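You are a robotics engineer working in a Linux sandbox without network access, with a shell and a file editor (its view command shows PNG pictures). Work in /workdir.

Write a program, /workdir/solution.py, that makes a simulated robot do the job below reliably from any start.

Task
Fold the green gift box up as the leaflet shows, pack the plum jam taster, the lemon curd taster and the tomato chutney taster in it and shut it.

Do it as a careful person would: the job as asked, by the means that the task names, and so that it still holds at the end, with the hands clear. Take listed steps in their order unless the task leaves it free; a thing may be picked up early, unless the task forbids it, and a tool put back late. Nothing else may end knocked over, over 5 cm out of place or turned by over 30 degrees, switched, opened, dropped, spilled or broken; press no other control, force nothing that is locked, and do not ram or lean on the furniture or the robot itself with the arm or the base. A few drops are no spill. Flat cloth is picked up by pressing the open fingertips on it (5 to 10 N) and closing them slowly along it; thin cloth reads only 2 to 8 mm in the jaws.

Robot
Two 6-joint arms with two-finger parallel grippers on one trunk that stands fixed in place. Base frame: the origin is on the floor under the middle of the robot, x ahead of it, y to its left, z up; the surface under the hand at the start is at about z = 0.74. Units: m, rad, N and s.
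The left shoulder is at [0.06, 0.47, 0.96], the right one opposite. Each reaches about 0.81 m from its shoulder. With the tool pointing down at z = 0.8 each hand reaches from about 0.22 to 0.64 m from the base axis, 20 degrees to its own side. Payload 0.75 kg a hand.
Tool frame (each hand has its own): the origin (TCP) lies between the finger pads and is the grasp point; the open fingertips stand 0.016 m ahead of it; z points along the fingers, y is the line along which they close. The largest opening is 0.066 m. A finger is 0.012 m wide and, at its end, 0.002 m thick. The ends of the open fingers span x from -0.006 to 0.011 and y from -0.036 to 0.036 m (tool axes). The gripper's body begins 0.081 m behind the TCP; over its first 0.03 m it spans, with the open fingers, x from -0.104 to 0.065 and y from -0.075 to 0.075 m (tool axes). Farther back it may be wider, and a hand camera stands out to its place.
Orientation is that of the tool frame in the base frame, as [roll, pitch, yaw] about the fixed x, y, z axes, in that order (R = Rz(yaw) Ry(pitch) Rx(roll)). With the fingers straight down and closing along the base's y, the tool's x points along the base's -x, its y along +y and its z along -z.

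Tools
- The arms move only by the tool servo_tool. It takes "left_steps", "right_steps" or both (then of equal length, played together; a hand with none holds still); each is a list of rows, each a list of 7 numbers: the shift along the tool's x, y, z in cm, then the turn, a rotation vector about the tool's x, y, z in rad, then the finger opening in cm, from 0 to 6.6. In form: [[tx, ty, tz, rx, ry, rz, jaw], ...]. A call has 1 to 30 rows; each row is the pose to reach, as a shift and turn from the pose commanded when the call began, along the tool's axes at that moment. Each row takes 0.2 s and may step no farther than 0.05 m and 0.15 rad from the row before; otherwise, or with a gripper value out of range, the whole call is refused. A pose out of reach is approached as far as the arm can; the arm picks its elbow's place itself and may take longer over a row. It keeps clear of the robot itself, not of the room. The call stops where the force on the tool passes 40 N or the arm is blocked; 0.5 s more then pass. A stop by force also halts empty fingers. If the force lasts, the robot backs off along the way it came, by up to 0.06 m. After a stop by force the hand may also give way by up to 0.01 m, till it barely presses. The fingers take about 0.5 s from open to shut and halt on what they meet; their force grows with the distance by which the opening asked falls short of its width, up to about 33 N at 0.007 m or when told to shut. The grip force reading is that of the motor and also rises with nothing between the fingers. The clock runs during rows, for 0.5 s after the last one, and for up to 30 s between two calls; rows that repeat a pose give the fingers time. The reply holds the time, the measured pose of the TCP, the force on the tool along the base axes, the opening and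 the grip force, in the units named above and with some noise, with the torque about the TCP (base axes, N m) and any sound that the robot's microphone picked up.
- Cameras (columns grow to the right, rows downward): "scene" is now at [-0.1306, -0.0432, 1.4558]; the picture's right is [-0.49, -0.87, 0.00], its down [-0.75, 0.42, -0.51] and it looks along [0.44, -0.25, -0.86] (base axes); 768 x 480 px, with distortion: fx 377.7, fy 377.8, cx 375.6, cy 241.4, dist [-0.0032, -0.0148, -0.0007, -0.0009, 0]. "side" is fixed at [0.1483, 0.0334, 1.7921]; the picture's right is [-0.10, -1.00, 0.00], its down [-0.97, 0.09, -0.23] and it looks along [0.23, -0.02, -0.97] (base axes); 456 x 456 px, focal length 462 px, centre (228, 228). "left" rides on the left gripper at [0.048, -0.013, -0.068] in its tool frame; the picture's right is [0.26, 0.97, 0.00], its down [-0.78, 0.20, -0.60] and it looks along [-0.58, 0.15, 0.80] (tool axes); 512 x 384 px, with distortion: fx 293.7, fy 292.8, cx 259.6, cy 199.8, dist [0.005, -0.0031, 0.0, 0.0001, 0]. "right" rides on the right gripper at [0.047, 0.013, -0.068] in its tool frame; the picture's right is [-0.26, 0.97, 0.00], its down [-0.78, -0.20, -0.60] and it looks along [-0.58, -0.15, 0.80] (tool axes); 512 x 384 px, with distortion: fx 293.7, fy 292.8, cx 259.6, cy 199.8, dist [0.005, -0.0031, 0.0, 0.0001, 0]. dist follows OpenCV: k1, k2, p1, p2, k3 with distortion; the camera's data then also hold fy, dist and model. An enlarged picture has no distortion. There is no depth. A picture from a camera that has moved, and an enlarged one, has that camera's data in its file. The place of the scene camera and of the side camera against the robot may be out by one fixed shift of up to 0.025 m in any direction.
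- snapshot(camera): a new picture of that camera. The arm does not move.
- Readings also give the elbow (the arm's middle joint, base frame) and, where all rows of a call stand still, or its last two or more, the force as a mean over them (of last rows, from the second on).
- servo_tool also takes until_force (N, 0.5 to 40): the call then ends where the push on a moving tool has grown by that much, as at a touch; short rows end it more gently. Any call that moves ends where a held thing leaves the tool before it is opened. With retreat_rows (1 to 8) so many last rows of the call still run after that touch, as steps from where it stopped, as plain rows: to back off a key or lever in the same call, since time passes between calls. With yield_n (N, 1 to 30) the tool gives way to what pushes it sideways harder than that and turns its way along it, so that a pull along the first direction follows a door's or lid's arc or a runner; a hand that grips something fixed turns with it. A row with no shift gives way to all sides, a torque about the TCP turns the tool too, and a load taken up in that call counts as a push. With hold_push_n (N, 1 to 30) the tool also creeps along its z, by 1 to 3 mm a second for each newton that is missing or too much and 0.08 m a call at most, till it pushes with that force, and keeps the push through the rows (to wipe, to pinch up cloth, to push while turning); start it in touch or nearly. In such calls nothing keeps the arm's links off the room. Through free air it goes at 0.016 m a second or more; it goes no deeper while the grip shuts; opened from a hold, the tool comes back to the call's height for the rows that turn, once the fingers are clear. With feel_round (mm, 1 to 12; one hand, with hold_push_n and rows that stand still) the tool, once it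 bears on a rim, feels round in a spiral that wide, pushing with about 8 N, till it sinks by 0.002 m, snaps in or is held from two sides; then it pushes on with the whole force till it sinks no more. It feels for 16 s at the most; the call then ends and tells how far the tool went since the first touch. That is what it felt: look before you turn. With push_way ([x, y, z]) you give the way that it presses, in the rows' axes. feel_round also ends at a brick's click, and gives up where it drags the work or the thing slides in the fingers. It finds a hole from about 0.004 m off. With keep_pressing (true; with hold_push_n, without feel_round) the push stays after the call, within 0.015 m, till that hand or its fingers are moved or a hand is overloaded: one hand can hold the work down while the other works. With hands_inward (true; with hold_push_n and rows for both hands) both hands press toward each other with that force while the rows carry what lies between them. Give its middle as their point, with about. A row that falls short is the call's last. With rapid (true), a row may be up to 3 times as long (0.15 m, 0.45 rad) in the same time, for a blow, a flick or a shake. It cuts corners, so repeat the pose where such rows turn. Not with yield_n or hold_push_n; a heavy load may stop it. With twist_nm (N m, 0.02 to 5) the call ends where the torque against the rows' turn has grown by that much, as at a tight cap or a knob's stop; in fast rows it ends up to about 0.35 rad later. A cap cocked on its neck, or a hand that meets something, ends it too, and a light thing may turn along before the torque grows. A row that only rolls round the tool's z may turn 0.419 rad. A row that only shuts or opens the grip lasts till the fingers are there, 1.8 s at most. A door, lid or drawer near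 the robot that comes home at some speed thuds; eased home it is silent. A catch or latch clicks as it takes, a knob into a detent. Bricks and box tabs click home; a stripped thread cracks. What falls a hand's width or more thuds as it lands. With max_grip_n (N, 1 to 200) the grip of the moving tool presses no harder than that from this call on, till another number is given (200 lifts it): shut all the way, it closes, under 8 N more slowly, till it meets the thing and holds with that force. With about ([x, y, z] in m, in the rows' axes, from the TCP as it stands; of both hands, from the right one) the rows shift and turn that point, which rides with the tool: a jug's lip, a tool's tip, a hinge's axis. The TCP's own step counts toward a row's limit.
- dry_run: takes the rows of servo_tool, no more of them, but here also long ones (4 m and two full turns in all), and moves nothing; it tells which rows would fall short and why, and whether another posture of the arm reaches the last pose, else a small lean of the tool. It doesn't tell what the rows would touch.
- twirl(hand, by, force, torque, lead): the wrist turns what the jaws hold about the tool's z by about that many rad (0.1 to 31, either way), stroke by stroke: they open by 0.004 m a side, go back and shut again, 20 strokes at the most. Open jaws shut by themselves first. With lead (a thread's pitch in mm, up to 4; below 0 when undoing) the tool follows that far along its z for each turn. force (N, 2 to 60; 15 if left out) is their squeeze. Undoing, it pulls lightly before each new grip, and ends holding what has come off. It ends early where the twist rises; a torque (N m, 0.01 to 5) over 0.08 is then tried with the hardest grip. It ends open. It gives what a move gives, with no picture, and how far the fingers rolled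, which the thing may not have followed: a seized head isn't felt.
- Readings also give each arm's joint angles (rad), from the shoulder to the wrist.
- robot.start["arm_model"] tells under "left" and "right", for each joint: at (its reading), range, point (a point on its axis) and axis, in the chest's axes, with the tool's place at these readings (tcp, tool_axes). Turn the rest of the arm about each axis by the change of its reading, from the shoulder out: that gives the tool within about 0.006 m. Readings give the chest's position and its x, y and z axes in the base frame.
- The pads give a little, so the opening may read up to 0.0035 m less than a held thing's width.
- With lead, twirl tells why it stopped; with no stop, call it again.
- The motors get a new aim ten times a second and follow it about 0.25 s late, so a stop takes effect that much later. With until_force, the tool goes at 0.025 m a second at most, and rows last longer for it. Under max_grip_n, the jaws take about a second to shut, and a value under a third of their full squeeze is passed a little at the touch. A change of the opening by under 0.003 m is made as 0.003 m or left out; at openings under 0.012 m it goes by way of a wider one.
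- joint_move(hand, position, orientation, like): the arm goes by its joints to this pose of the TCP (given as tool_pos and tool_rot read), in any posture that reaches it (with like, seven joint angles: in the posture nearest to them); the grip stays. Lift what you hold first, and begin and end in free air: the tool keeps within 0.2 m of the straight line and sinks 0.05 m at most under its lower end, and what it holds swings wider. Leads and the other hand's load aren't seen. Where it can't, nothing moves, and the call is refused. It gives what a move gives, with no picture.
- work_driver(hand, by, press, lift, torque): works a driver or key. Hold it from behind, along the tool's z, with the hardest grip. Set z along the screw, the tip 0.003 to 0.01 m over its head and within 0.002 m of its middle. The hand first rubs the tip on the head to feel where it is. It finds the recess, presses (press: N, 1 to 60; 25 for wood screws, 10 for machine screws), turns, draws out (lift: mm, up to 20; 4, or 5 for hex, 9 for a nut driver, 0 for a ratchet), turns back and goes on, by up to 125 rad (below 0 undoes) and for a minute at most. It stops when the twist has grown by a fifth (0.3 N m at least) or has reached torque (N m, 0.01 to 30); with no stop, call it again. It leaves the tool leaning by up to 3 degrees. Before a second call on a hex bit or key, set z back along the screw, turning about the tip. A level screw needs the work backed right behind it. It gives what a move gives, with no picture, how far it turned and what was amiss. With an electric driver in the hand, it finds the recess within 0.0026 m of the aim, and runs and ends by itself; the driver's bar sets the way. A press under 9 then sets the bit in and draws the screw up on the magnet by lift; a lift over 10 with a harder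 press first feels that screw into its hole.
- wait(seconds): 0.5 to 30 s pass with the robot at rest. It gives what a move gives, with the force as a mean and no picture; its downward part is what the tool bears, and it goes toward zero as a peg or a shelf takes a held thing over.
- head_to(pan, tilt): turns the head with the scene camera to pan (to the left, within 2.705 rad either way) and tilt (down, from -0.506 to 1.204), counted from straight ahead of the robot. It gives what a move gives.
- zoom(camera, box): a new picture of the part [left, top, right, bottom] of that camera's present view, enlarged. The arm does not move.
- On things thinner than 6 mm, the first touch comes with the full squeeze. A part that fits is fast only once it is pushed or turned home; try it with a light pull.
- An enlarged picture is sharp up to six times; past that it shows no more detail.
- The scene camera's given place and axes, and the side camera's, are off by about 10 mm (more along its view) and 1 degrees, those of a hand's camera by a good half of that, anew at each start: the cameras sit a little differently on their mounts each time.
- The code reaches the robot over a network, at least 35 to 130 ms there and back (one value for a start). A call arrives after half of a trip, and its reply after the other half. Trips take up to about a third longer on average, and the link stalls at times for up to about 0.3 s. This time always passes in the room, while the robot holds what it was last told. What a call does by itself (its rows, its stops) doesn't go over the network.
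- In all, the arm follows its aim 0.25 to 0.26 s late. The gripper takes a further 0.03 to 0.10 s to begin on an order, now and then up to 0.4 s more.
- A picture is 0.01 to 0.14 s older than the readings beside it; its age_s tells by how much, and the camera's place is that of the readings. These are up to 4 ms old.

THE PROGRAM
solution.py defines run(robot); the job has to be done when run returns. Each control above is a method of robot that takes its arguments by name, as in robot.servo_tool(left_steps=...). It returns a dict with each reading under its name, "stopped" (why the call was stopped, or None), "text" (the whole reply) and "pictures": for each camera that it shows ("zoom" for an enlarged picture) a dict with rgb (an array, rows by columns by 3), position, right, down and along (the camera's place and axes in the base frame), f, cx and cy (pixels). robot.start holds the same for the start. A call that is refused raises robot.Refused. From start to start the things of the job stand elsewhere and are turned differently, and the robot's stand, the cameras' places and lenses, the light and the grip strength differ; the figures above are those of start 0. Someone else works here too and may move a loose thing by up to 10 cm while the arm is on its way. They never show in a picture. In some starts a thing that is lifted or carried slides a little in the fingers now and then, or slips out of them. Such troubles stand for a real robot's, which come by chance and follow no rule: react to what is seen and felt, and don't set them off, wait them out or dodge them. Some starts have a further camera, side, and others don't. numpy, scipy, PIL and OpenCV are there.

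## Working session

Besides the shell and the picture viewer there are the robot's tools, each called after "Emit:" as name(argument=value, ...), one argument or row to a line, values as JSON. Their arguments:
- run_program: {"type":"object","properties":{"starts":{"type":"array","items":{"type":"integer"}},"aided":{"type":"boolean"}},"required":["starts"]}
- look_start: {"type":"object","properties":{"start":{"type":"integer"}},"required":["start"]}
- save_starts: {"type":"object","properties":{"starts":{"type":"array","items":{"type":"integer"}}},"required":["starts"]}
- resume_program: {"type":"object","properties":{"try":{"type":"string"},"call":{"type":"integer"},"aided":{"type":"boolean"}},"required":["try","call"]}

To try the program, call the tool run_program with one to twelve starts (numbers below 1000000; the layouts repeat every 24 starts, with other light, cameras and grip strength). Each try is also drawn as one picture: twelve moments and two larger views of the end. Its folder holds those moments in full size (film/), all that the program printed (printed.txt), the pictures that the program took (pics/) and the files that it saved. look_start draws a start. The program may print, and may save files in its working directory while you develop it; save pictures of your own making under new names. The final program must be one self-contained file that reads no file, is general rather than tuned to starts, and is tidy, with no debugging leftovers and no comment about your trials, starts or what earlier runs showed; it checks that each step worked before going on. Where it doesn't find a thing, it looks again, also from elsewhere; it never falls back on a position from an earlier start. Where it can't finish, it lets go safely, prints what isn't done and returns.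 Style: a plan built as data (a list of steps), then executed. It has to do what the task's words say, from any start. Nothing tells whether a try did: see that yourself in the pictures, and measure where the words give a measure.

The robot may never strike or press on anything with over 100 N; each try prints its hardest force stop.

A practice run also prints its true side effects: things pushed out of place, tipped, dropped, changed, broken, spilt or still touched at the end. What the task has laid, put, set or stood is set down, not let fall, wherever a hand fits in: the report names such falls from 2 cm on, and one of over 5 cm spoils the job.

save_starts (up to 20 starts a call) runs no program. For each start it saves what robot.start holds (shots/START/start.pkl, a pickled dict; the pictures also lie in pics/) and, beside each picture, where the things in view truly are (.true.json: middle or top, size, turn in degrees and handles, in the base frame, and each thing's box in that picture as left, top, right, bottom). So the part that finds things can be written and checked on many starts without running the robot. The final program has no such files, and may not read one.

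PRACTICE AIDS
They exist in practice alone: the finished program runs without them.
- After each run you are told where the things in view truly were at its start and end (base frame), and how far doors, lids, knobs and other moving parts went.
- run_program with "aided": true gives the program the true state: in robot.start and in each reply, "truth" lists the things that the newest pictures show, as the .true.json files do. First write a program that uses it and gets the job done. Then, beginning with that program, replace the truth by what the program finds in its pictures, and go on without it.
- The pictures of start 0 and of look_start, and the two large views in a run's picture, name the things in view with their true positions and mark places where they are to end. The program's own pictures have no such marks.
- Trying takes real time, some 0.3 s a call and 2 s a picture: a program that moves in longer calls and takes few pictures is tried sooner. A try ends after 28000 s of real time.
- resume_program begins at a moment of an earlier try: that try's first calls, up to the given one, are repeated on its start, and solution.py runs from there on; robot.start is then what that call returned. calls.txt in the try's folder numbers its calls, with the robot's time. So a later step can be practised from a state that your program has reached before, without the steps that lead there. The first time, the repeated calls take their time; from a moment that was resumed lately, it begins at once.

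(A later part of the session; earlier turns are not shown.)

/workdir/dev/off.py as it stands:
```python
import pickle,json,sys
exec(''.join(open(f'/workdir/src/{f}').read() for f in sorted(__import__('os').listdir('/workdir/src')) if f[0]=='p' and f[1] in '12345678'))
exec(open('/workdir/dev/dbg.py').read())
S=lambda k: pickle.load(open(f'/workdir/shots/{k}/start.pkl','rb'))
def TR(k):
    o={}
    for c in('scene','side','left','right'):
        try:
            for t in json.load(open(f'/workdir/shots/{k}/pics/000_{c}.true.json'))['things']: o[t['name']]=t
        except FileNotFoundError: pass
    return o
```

```bash
cd /workdir && wc -l src/*.py dev/dbg.py dev/geo.py && cat dev/build.sh && cat src/p1_base.py src/p4_rig.py
```

```text
  249 src/p1_base.py
  112 src/p2_vision.py
  153 src/p3_box.py
  227 src/p4_rig.py
   33 src/p5_find.py
  103 src/p6_moves.py
  287 dev/dbg.py
   89 dev/geo.py
 1253 total
#!/bin/bash
cd /workdir; cat src/p[1-8]*.py dev/dbg.py dev/$1 > solution.py; python3 -c "import solution"
import itertools
import re

import cv2
import numpy as np
from scipy.ndimage import map_coordinates
from scipy.sparse.csgraph import shortest_path
from scipy.spatial import cKDTree
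from scipy.spatial.transform import Rotation

inv = np.linalg.inv
norm = np.linalg.norm
HANDS = ("left", "right")
TABLE = 740.0
MOUNT = (177.0, 833.0)  # x and z of the top front edge of the plate that bears the arms
LEAFLET = (560.0, 1080.0)  # x and z of the top front edge of the space that is left to the leaflet


class Failed(Exception):
    """A step could not be done."""


# ---------------------------------------------------------------- geometry (mm)

def sind(a):
    return np.sin(np.radians(a))


def cosd(a):
    return np.cos(np.radians(a))


def unit(v):
    v = np.asarray(v, float)
    return v / norm(v)


def spin(vector):
    """Rotation matrix of a rotation vector."""
    return cv2.Rodrigues(np.asarray(vector, float))[0]


def rotvec(R):
    return Rotation.from_matrix(R).as_rotvec()


def pose(R=np.eye(3), p=(0, 0, 0)):
    T = np.eye(4)
    T[:3, :3], T[:3, 3] = R, p
    return T


def twist(x):
    return pose(spin(x[3:]), x[:3])


def flat_pose(x, y, yaw):
    """Pose on the table; yaw in degrees."""
    return pose(spin([0, 0, np.radians(yaw)]), (x, y, TABLE))


def yaw_of(T):
    return np.degrees(np.arctan2(T[1, 0], T[0, 0]))


def hinged(point, axis, degrees):
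    """The motion that turns about a line."""
    R = spin(np.asarray(axis, float) * np.radians(degrees))
    return pose(R, point - R @ point)


def carry(T, points):
    return np.asarray(points, float) @ T[:3, :3].T + T[:3, 3]


def blend(A, B, t):
    return pose(A[:3, :3] @ spin(t * rotvec(A[:3, :3].T @ B[:3, :3])), (1 - t) * A[:3, 3] + t * B[:3, 3])


def apart(A, B):
    return norm(A[:3, 3] - B[:3, 3]), norm(rotvec(A[:3, :3].T @ B[:3, :3]))


def solve_robust(residual, start, prior, scale, rounds=3):
    """Gauss-Newton with Cauchy weights; prior is the spread of each unknown about zero."""
    x = np.array(start, float)
    for _ in range(rounds):
        r = residual(x)
        J = np.array([(residual(x + e * prior * 1e-3) - r) / 1e-3 for e in np.eye(len(x))]).T
        w = 1 / (1 + (r / scale) ** 2) / scale ** 2
        H = J.T @ (J * w[:, None]) + np.eye(len(x))
        x -= prior * np.linalg.solve(H, J.T @ (w * r) + x / prior)
    return x, prior * np.sqrt(np.diag(inv(H)))


# ---------------------------------------------------------------- the arms

TIP = np.array([3.3, 0.0, 16.0])
JOINTS = [0, 1, 3, 4, 5, 6]
PARKED = np.array([-0.1, -0.35, 1.9, 0.0, 1.55, -0.1])
STIFFNESS = np.array([50.0, 265.0, 227.0, 20.0, 45.0, 10.0])


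class Arm:
    """Kinematics of one arm, with its calibration and a model of its soft, sticky joints."""

    def __init__(self, name, start):
        model = start["arm_model"][name]
        chest = np.array(start["chest position"])
        self.name = name
        self.zero = np.array(model["at"])[JOINTS]
        self.limits = np.array(model["range"])[JOINTS]
        self.points = 1000 * (np.array(model["point"])[JOINTS] + chest)
        self.axes = np.array([unit(a) for a in np.array(model["axis"])[JOINTS]])
        self.home = pose(spin(rotvec(np.array(model["tool_axes"]).T)), 1000 * (model["tcp"] + chest))
        self.offset = np.zeros(6)
        self.droop = np.zeros(6)
        self.mount = np.eye(4)
        self.learnt = np.zeros((2, 6))
        self.read(start)
        self.jaw = self.width
        self.resume()

    def chain(self, q):
        T, axes, points = np.eye(4), [], []
        for axis, point, angle in zip(self.axes, self.points, q - self.zero):
            axes.append(T[:3, :3] @ axis)
            points.append(T[:3, :3] @ point + T[:3, 3])
            R = spin(axis * angle)
            T = T @ pose(R, point - R @ point)
        return T @ self.home, np.array(axes), np.array(points)

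    def weight(self, q):
        """Torque of the arm's own weight on each joint (N m)."""
        T, axes, p = self.chain(q)
        centres = np.array([p[0], 0.3 * p[1] + 0.7 * p[2], (p[2] + p[3]) / 2, (p[3] + p[4]) / 2,
                            (p[4] + p[5]) / 2, carry(T, (-14, 0, -100))])
        force = 9.81e-3 * np.array([0, 0.79, 0.32, 0.41, 0.115, 0.7])
        lever = np.cumsum((centres * force[:, None])[::-1], 0)[::-1] - p * np.cumsum(force[::-1])[::-1, None]
        return lever[:, 0] * axes[:, 1] - lever[:, 1] * axes[:, 0]

    def balls(self, q):
        """Centres and radii of balls that cover the hand and the forearm; the first lies at a fingertip."""
        T, _, points = self.chain(q)
        half = self.width / 2
        hand = np.array([(x, side * y, z, r) for side in (1, -1) for x, y, z, r in (
            (3, half + 2, 10, 7), (0, half + 8, -18, 15), (0, half + 16, -55, 26), (0, 60, -78, 18))] + [
            (0, 0, -100, 42), (-83, 0, -98, 32), (52, 0, -80, 28), (0, 0, -160, 45)])
        forearm = np.linspace(points[4], points[2], 6)
        return np.vstack([carry(T, hand[:, :3]), forearm]), np.r_[hand[:, 3], np.full(6, 40)]

    def inverse(self, T, q):
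        """Joint angles near q that give the nominal pose T, or None."""
        q = np.array(q, float)
        for _ in range(60):
            F, axes, points = self.chain(q)
            error = np.r_[(T[:3, 3] - F[:3, 3]) / 300, rotvec(T[:3, :3] @ F[:3, :3].T)]
            if np.abs(error).max() < 2e-5:
                return q
            J = np.vstack([np.cross(axes, F[:3, 3] - points).T / 300, axes.T])
            step = np.linalg.solve(J.T @ J + 1e-5 * np.eye(6), J.T @ error)
            q += step * min(1, 0.3 / np.abs(step).max())
        return None

    def bend(self, q):
        return self.offset + self.droop * self.weight(q)

    def true_pose(self, q):
        return self.chain(q + self.bend(q))[0]

    def reach(self, T, near):
        """Joint readings at which the tool truly is at T, or None."""
        q = self.inverse(T, near + self.offset)
        if q is None:
            return None
        q = q - self.bend(q - self.offset)
        inside = np.all(q > self.limits[:, 0] + 0.02) and np.all(q < self.limits[:, 1] - 0.02)
        return q if inside else None

    def postures(self, T):
        """Both sets of joint angles, wrist flipped or not, that give the pose T."""
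        wrist = carry(T, (0, 0, -200)) - self.points[0]
        for roll, turn in itertools.product((0.0, -1.2, 1.2), (0.0, -2.0, 2.0)):
            seed = np.array([self.zero[0], 0.4, 1.0, roll, 1.0, turn])
            now = self.chain(seed)[2][4] - self.points[0]
            seed[0] += np.arctan2(wrist[1], wrist[0]) - np.arctan2(now[1], now[0])
            q = self.inverse(T, seed)
            if q is not None and 0 < q[2] < np.pi:
                flipped = q * (1, 1, 1, 1, -1, 1) + (0, 0, 0, np.pi, 0, np.pi)
                return [(angles + np.pi) % (2 * np.pi) - np.pi for angles in (q, flipped)]
        return []

    def posture(self, path):
        """Joint readings at the path's first pose from which all of it is easiest, or None."""
        best = (-np.inf, None)
        for q in self.postures(path[0]):
            track = [self.reach(path[0], q)]
            for A, B in zip(path, path[1:]):
                for t in np.linspace(0, 1, 2 + int(apart(A, B)[1] / 0.08))[1:]:
                    track.append(None if track[-1] is None else self.reach(blend(A, B, t), track[-1]))
            if track[-1] is not None:
                room = min((track - self.limits[:, 0]).min(), (self.limits[:, 1] - track).min(), 0.3)
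                score = room - 0.01 * np.abs(track[0] - self.q).sum()
                best = max(best, (score, track[0]), key=lambda option: option[0])
        return best[1]

    def read(self, reply):
        key = self.name + "_"
        self.read_pose = pose(Rotation.from_euler("xyz", reply[key + "tool_rot"]).as_matrix(),
                              1000 * np.array(reply[key + "tool_pos"]))
        self.q = np.array(reply[key + "joint angles"])[JOINTS]
        F, axes, points = self.chain(self.q)
        J = np.vstack([np.cross(axes, F[:3, 3] - points).T / 0.3, axes.T / 1e-3, np.eye(6) / 5e-4])
        error = np.r_[(self.read_pose[:3, 3] - F[:3, 3]) / 0.3,
                      rotvec(self.read_pose[:3, :3] @ F[:3, :3].T) / 1e-3, np.zeros(6)]
        self.q = self.q + np.linalg.lstsq(J, error, rcond=None)[0]
        self.pose = self.true_pose(self.q)
        self.width = 1000 * reply[key + "width"]
        self.force = np.array(reply.get(key + "mean force", reply[key + "force"]))

    def resume(self, commanded=None):
        """Take the present place as the one that is wanted."""
        self.commanded = self.read_pose if commanded is None else commanded
        self.want, self.goal = self.q.copy(), self.pose
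        self.slip, self.push = np.zeros(6), np.zeros(3)

    def lead(self, q, slip, push):
        """How far the joints' aims must lie beyond q to get there and to press with push (N)."""
        T, axes, points = self.chain(q)
        pressing = np.cross(axes, carry(T, TIP) - points) @ push / 1000
        weight = self.weight(q)
        sag = -np.array([0, 2.7, 3.1, 8, 8, 0]) * 1e-3 * weight
        load = np.abs(weight - pressing)
        friction = 1e-3 * (np.array([4.5, 1.0, 1.0, 3.0, 2.0, 4.5]) + np.array([1.5, 1.6, 2.3, 3, 3, 0]) * load)
        learnt = self.learnt[0] * (1 - slip) / 2 + self.learnt[1] * (1 + slip) / 2
        return sag + friction * slip + learnt + pressing / STIFFNESS

    def stiffness(self):
        """Force on the fingertips for each mm that they give way."""
        T, axes, points = self.chain(self.q)
        levers = np.cross(axes, carry(T, TIP) - points)
        return 1000 * inv(levers.T @ (levers / STIFFNESS[:, None]))

    def learn(self, before):
        """Refine the friction model from a move through free air."""
        moved = (np.abs(self.slip) > 0.95) & ((self.q - before) * self.slip > -1e-3)
        for j in np.flatnonzero(moved):
            side = int(self.slip[j] > 0)
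            self.learnt[side, j] = np.clip(self.learnt[side, j] + 0.7 * (self.want[j] - self.q[j]), -0.012, 0.012)


# ---------------------------------------------------------------- moving and looking

def hand_pose(tip, pointing, closing, finger=0.0):
    """Tool pose with the fingertips' middle at tip; with finger, the point that far along closing is at tip."""
    z = unit(pointing)
    y = unit(closing - z * np.dot(closing, z))
    R = np.c_[np.cross(y, z), y, z]
    return pose(R, tip - R @ (TIP + (0, finger, 0)))


def tip_of(T, finger=0.0):
    return carry(T, TIP + (0, finger, 0))


class Rig:
    """The robot with calibrated arms; poses are true poses in the base frame."""

    def __init__(self, robot):
        self.robot = robot
        self.arms = {name: Arm(name, robot.start) for name in HANDS}
        self.scene = View(robot.start["pictures"]["scene"])
        self.scene_error = np.eye(4)
        self.reply = robot.start
        self.obstacle = np.zeros((1, 3))

    def note(self, reply):
        self.reply = reply
        for arm in self.arms.values():
            arm.read(reply)
        return reply

    def look(self, hand):
        arm = self.arms[hand]
        view = View(self.robot.snapshot(camera=hand)["pictures"][hand])
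        view.q, view.width, view.read_pose = arm.q, arm.width, arm.read_pose
        view.pose = arm.pose @ arm.mount
        return view

    def look_around(self):
        self.scene = View(self.robot.snapshot(camera="scene")["pictures"]["scene"])
        self.scene.pose = self.scene.given @ self.scene_error
        return self.scene

    def look_at(self, points):
        """An enlarged picture of the scene camera that holds these points."""
        height, width = self.scene.rgb.shape[:2]
        pixels = self.scene.project(points)
        low, high = pixels.min(0), pixels.max(0)
        half = max((high - low)[0] / width, (high - low)[1] / height, 1 / 6) * np.array([width, height]) / 2
        half = np.minimum(half, (width / 2, height / 2))
        middle = np.clip((low + high) / 2, half, (width, height) - half)
        box = [float(c) for c in (*(middle - half), *(middle + half))]
        view = View(self.robot.zoom(camera="scene", box=box)["pictures"]["zoom"])
        view.pose = view.given @ self.scene_error
        return view

    def turn_head(self, point):
        offset = np.asarray(point) - (-120, 0, 1460)
        self.note(self.robot.head_to(pan=float(np.arctan2(offset[1], offset[0])),
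                                     tilt=float(min(1.2, np.arctan2(-offset[2], norm(offset[:2]))))))
        return self.look_around()

    def swing(self, hand, q):
        """Go to these joint angles by the joints."""
        arm = self.arms[hand]
        T = arm.chain(q)[0]
        self.note(self.robot.joint_move(
            hand=hand, position=list(T[:3, 3] / 1000), like=list(np.insert(q, 2, 0.0)),
            orientation=list(Rotation.from_matrix(T[:3, :3]).as_euler("xyz"))))
        arm.resume(None if self.reply["stopped"] else T)

    def swing_costs(self, hand, stops):
        """For each pair of joint poses, the way's length plus a charge for coming near anything."""
        arm, other = self.arms[hand], self.arms[HANDS[hand == "left"]]
        things, (others, sizes) = cKDTree(self.obstacle), other.balls(other.q)
        costs = np.zeros((len(stops), len(stops)))
        for (i, a), (j, b) in itertools.combinations(enumerate(stops), 2):
            length = np.abs((b - a) * (1, 1, 1, 0.5, 0.5, 0.3)).max()
            way = [arm.balls(q) for q in np.linspace(a, b, 4 + int(length / 0.06))]
            centres, radii = np.array([balls[0] for balls in way]), way[0][1]
            x, z = centres[..., 0], centres[..., 2]
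            room = np.min([things.query(centres)[0], z - TABLE - 40,
                           np.maximum(x - MOUNT[0], z - MOUNT[1]), np.maximum(LEAFLET[0] - x, z - LEAFLET[1]),
                           (norm(centres[:, :, None] - others, axis=-1) - sizes).min(-1)], 0)
            near = np.maximum(0, 45 - (room - radii).min(1)) / 20
            costs[i, j] = costs[j, i] = 0.4 + length + 0.3 * np.sum(near[1:-1] ** 3)
        return costs

    def go_round(self, hand, goal):
        """Go to these joint angles by the way that keeps clear of the box, the room and the other arm."""
        arm = self.arms[hand]
        if np.abs(arm.q - goal).max() < 0.03:
            return
        stops = [arm.q, goal]
        for q in (arm.q, goal):
            stops += [q + (0, -0.5, 0, 0, 0, 0), q + (0, -0.5, 0.5, 0, 0, 0),
                      np.r_[q[0], PARKED[1:3], q[3:]], np.r_[PARKED[:3], q[3:]]]
        stops = np.clip(stops, arm.limits[:, 0] + 0.02, arm.limits[:, 1] - 0.02)
        costs, here = self.swing_costs(hand, stops), 0
        while here != 1:
            step = shortest_path(costs, indices=1, return_predecessors=True)[1][here]
            if step < 0:
                raise Failed(f"the {hand} arm finds no free way")
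            try:
                self.swing(hand, stops[step])
                here = step
            except self.robot.Refused:
                costs[here, step] = costs[step, here] = 0

    def park(self, hand):
        self.go_round(hand, PARKED)

    def travel(self, hand, path):
        """Go through free air to the first of these poses, in the posture that suits them all."""
        q = self.arms[hand].posture(path)
        if q is None:
            raise Failed(f"the {hand} hand can't reach {np.round(tip_of(path[-1]))}")
        self.go_round(hand, q)

    def rows_to(self, hand, last, target, count):
        """Rows of (pose, joint angles, opening, push) from the last one to an Aim; None if a joint would jump."""
        T0, q, jaw, push = last
        rows = []
        for t in np.arange(1, count + 1) / count:
            T = blend(T0, target.pose, t)
            before, q = q, self.arms[hand].reach(T, q)
            if q is None or np.abs(q - before).max() > 0.3:
                return None
            rows.append((T, q, jaw if target.jaw is None else jaw + t * (target.jaw - jaw), push + t * (target.push - push)))
        return rows

    def plan_rows(self, paths, pace):
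        """Cut the hands' paths into rows, more of them where a wrist has to turn fast."""
        rows = {hand: [(arm.goal, arm.want, arm.jaw, arm.push)] for hand, arm in self.arms.items() if hand in paths}
        for aims in zip(*paths.values()):
            gaps = [(*apart(rows[hand][-1][0], aim.pose), norm(aim.push - rows[hand][-1][3])) for hand, aim in zip(paths, aims)]
            count = int(np.ceil(max(max(d / pace, a / min(0.1, pace / 100), f / 4, 0.01) for d, a, f in gaps) - 1e-6))
            for finer in (1, 2, 4, 8):
                more = [self.rows_to(hand, rows[hand][-1], aim, finer * count) for hand, aim in zip(paths, aims)]
                if all(more):
                    break
            else:
                raise Failed(f"a hand can't get to {np.round(tip_of(aims[more.index(None)].pose))}")
            for hand, new in zip(paths, more):
                rows[hand] += new
        return {hand: own[1:] for hand, own in rows.items()}

    def send(self, orders, holding):
        """Give the hands their rows of (commanded pose, opening); card that slides out of the jaws doesn't end them."""
        while any(orders.values()):
            gaps = [apart(self.arms[hand].commanded, rows[0][0]) for hand, rows in orders.items()]
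            count = 1 + int(max(max(d / 48, a / 0.14) for d, a in gaps))
            steps = {}
            for hand, rows in orders.items():
                origin = self.arms[hand].commanded
                rows[:0] = [(blend(origin, rows[0][0], t / count), rows[0][1]) for t in range(1, count)]
                shifts = [(inv(origin) @ T, jaw) for T, jaw in rows[:30]]
                steps[hand + "_steps"] = [[*(T[:3, 3] / 10), *rotvec(T[:3, :3]), jaw / 10] for T, jaw in shifts]
            stopped = self.note(self.robot.servo_tool(**steps))["stopped"]
            slid = re.search(r"row (\d+).*held thing left", stopped or "")
            if stopped and (holding or not slid):
                for arm in self.arms.values():
                    arm.resume()
                raise Failed(f"a move was {stopped}")
            for hand, rows in orders.items():
                self.arms[hand].commanded = rows[:30][-1][0]
                del rows[:int(slid[1]) - 1 if stopped else 30]
            for hand, arm in self.arms.items() if stopped else ():
                orders.setdefault(hand, [(arm.commanded, arm.jaw)] * max(map(len, orders.values())))
                arm.commanded = arm.read_pose

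    def move(self, paths, pace=30.0, free=False, ease=0.001, holding=False):
        """Play the hands' paths (lists of Aim) together; pace is in mm a row."""
        orders, before = {hand: [] for hand in paths}, {hand: self.arms[hand].q for hand in paths}
        for hand, rows in self.plan_rows(paths, pace).items():
            arm = self.arms[hand]
            for arm.goal, q, arm.jaw, arm.push in rows:
                arm.slip = np.clip(arm.slip + (q - arm.want) / ease, -1, 1)
                arm.want = q
                orders[hand].append((arm.chain(q + arm.lead(q, arm.slip, arm.push))[0], arm.jaw))
        self.send(orders, holding)
        for hand in paths if free else ():
            self.arms[hand].learn(before[hand])

    def limit_grip(self, hand, force):
        """From now on the hand squeezes no harder than this (N)."""
        still = [[0, 0, 0, 0, 0, 0, self.arms[hand].jaw / 10]]
        self.note(self.robot.servo_tool(max_grip_n=force, **{hand + "_steps": still}))

    def miss(self, hand):
        arm = self.arms[hand]
        return tip_of(arm.pose) - tip_of(arm.goal)

    def settle(self, hands, tolerance=1.0, tries=3):
        """Correct free hands till they are where they were sent."""
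        for _ in range(tries):
            off = [hand for hand in hands if norm(self.miss(hand)) > tolerance]
            if not off:
                return
            for hand in off:
                arm = self.arms[hand]
                error = arm.want - arm.q
                arm.slip = np.where(np.abs(error) > 0.001, np.sign(error), 0.8 * arm.slip)
            self.move({hand: [Aim(self.arms[hand].goal)] for hand in off}, free=True)

    def follow(self, paths, pace, limit, ways=1, tolerance=2.0):
        """Play paths against a load: where a hand trails, it adds up to limit (N) till it has caught up."""
        loads = {hand: np.zeros(3) for hand in paths}
        for aims in zip(*paths.values()):
            for _ in range(4):
                self.move({hand: [Aim(aim.pose, aim.jaw, aim.push + loads[hand])]
                           for hand, aim in zip(paths, aims)}, pace)
                misses = {hand: ways * self.miss(hand) for hand in paths}
                for hand, miss in misses.items():
                    load = loads[hand] - 0.8 * ways * (self.arms[hand].stiffness() @ miss)
                    loads[hand] = load * min(1, limit / norm(load))
                if max(map(norm, misses.values())) < tolerance:
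                    break


class Aim:
    """A pose to reach, with the opening (mm) and the force to press with (N, base axes)."""

    def __init__(self, pose, jaw=None, push=(0, 0, 0)):
        self.pose, self.jaw, self.push = pose, jaw, np.array(push, float)
```

```bash
cd /workdir && cat src/p6_moves.py && cat dev/e46.py dev/e45.py
```

```text
# ---------------------------------------------------------------- hand paths, in the box's frame

U, V, UP = np.eye(3)


def toward(tilt, azimuth):
    """A direction that leans by tilt from straight down."""
    return np.array([sind(tilt) * cosd(azimuth), sind(tilt) * sind(azimuth), -cosd(tilt)])


def fingertip(tip, pointing, closing, jaw, finger=0, push=(0, 0, 0)):
    """Aim for the middle of the fingertips, or with finger +1 or -1 for the tip on that side of closing."""
    return Aim(hand_pose(np.asarray(tip, float), pointing, np.asarray(closing, float), finger * jaw / 2), jaw, push)


def drawn_back(aim, back, up=0):
    return Aim(pose(p=(0, 0, up)) @ aim.pose @ pose(p=(0, 0, -back)), aim.jaw)


def mirrored(aim, side):
    """An aim made for the left side, on the given side."""
    M = np.diag([1.0, side, 1, 1])
    return Aim(M @ aim.pose @ M, aim.jaw, aim.push * (1, side, 1))


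def fork(angle, depth, slant, lean, jaw=66, push=(0, 0, 0)):
    """From the left, one finger behind the back wall and the other before it."""
    F = frame("back", {"back": angle})
    pointing = np.array([-cosd(lean) * sind(slant), -cosd(lean) * cosd(slant), sind(lean)])
    tip = carry(F, (102, 90 - depth, 0 if jaw else CARD / 2))
    tip[2] = max(tip[2], 2.6)
    return fingertip(tip, F[:3, :3] @ pointing, -F[:3, 2], jaw, 1, push)


def astride(F, point, pointing, inside, outside):
    """The fingertips that far inside and outside of a panel's middle plane, with the hand's camera on top."""
    pointing, normal = F[:3, :3] @ pointing, F[:3, 2]
    middle = carry(F, (*point, CARD / 2)) + normal * (inside - outside) / 2
    return fingertip(middle, pointing, normal * -np.sign(np.cross(normal, pointing)[2]), inside + outside)


def at_ear(wall, angle, along, inside, outside, low=False):
    """The left hand at the crease between a wall and its left ear."""
    end, radius, slant, lean = (1, 48 - 6 * low, 19, 5) if wall == "back" else (-1, 42 - 18 * low, 58, 0)
    pointing = -V * cosd(slant) - end * U * sind(slant) - UP * sind(lean)
    return astride(frame(wall, {wall: angle}), (end * (56.5 + radius), 90 + along), pointing, inside, outside)


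def at_front_wall(angle, jaw):
    """The left hand astride the front wall."""
    return astride(frame("front", {"front": angle}), (-98, 25), U * cosd(15) - V * sind(15), jaw / 2, jaw / 2)


def on_side_wall(outer, rolled, inset, tilt, lean, jaw=None, gap=0, force=0):
    """The left hand's upper finger on the left inner wall; with no jaw given, the other backs the outer wall."""
    F = frame("left inner", {"left outer": outer, "left top": rolled / 2, "left inner": rolled / 2})
    ray = lambda angle: V * cosd(angle) + UP * sind(angle)
    tip = carry(F, (5, 226.7, 0)) - inset * ray(max(outer + rolled, 114 - tilt)) + gap * V
    tip = tip + 2 * ray(-tilt) * (outer + rolled < 170)
    tip[2] = max(tip[2], 4.5)
    return fingertip(tip, U * sind(lean) - ray(90 - tilt) * cosd(lean), ray(-tilt),
                     (95 - tip[1]) / cosd(tilt) if jaw is None else jaw, -1, force * F[:3, 2])


class Edge:
    """A panel's free edge, worked by the outer finger of a hand that stands over it."""

    def __init__(self, hinge, outward, radius, roll):
        self.hinge, self.outward = np.array([*hinge, CARD / 2]), np.asarray(outward, float)
        self.radius, self.roll = radius, roll

    def ray(self, angle):
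        return self.outward * cosd(angle) + UP * sind(angle)

    def finger(self, tip, tilt, jaw, push):
        return fingertip(tip, -self.ray(90 - tilt), self.roll * self.outward, jaw, self.roll, push)

    def at_rim(self, angle, gap=0, clear=0, squeeze=0, down=0):
        """The fingertip against the rim, level with the panel's underside."""
        tip = self.hinge + (self.radius + gap) * self.ray(angle) + (clear - CARD / 2) * self.ray(angle + 90)
        return self.finger(tip, 8, 66, -squeeze * self.ray(angle) - down * UP)

    def behind(self, angle, gap=0, squeeze=0):
        """The fingertip a little way under the rim, or behind the panel once that is steep."""
        tilt, jaw = np.interp(angle, (70, 150), (15, 20)), np.interp(angle, (70, 150), (66, 40))
        rim = self.hinge + self.radius * self.ray(angle) - CARD / 2 * self.ray(angle + 90)
        tip = rim - 8 * self.ray(max(angle, 84 - tilt)) + gap * self.outward
        tip[2] = max(tip[2], 2.5)
        return self.finger(tip, tilt, jaw, -squeeze * self.ray(angle))


def pressing(place, side, tilt, azimuth, jaw, height=0, force=0):
    """Both fingertips side by side on the flat card, the hand leaning to its own side."""
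    pointing = toward(tilt, -side * azimuth)
    return fingertip((*place, CARD + 5 * sind(tilt) + height), pointing, np.cross(UP, pointing), jaw, push=-force * UP)


def at_lid_foot(angle, jaw, depth=14, push=(0, 0, 0)):
    """The left hand astride the lid, just above the back wall."""
    aim = astride(frame("back", {"back": angle}), (143, 82.2 - depth), -V * cosd(19) - U * sind(19), jaw / 2, jaw / 2)
    return Aim(aim.pose, jaw, push)
def run(robot):
    d,robot=load('075_start0',483,robot); hand='right'; tb(d)
    n=lambda t: note(d,hand,t+' '+grip(d,hand),('row','rwt','riw'))
    A=lambda z,w,f=0: mirrored(fingertip((5,90,z),U*sind(33)-UP*cosd(33),V,w,0,-f*UP),-1)
    play(d,hand,[drawn_back(A(36,28),50)],settle=True)
    for g in(4,8,12):
        play(d,hand,[A(36,28)],pace=12,settle=True); d.rig.limit_grip(hand,g)
        play(d,hand,[A(36,0)]*8); n(f'g{g}')
        for z,f in((30,g),(22,2*g),(16,2*g)): play(d,hand,[A(z,0,f)],pace=3); n('down')
        play(d,hand,[A(16,28)]*3); n('open')
    d.rig.limit_grip(hand,200)
    play(d,hand,[drawn_back(A(16,28),80)],pace=12); n('out'); save(d,robot,'clicked?')
def run(robot):
    d,robot=load('062_start0',182,robot); guarded(d,lambda: chain(d,robot))
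def chain(d,robot):
    tb(d); Q=Edge((-56.5,-30),-U,64,-1)
    play(d,'left',[drawn_back(Q.behind(66,6),0,90),Q.behind(66,6)],pace=15,settle=True)
    firm(d,'left',[Q.behind(a) for a in(95,115,135,142,149)],limit=10); dwell(d); note(d,'left','dwelt',('fw','lfe'))
    play(d,'left',[Q.behind(a) for a in(125,105,85)]+[Q.behind(76,6),drawn_back(Q.behind(76,6),0,90)],pace=10); note(d,'left','out',('fw','lfe')); tb(d)
    ear(d,'left','front'); tb(d); ear(d,'left','back'); lift(d,'right'); park(d,'right'); tb(d); snap(d,'lears')
    carry_box(d,flat_pose(345,225,-13)); tb(d); save(d,robot,'C')
    press(d,'left',(-5,30),25,90,40); ear(d,'right','front'); ear(d,'right','back'); tb(d)
    side1(d,'right'); park(d,'right'); lift(d,'left'); tb(d); save(d,robot,'side1')
    carry_box(d,flat_pose(335,120,0)); park(d,'left'); true_box(d); snap(d,'D'); save(d,robot,'D')
    hold_lid(d); tb(d); side2(d,'right'); save(d,robot,'rolled')
```

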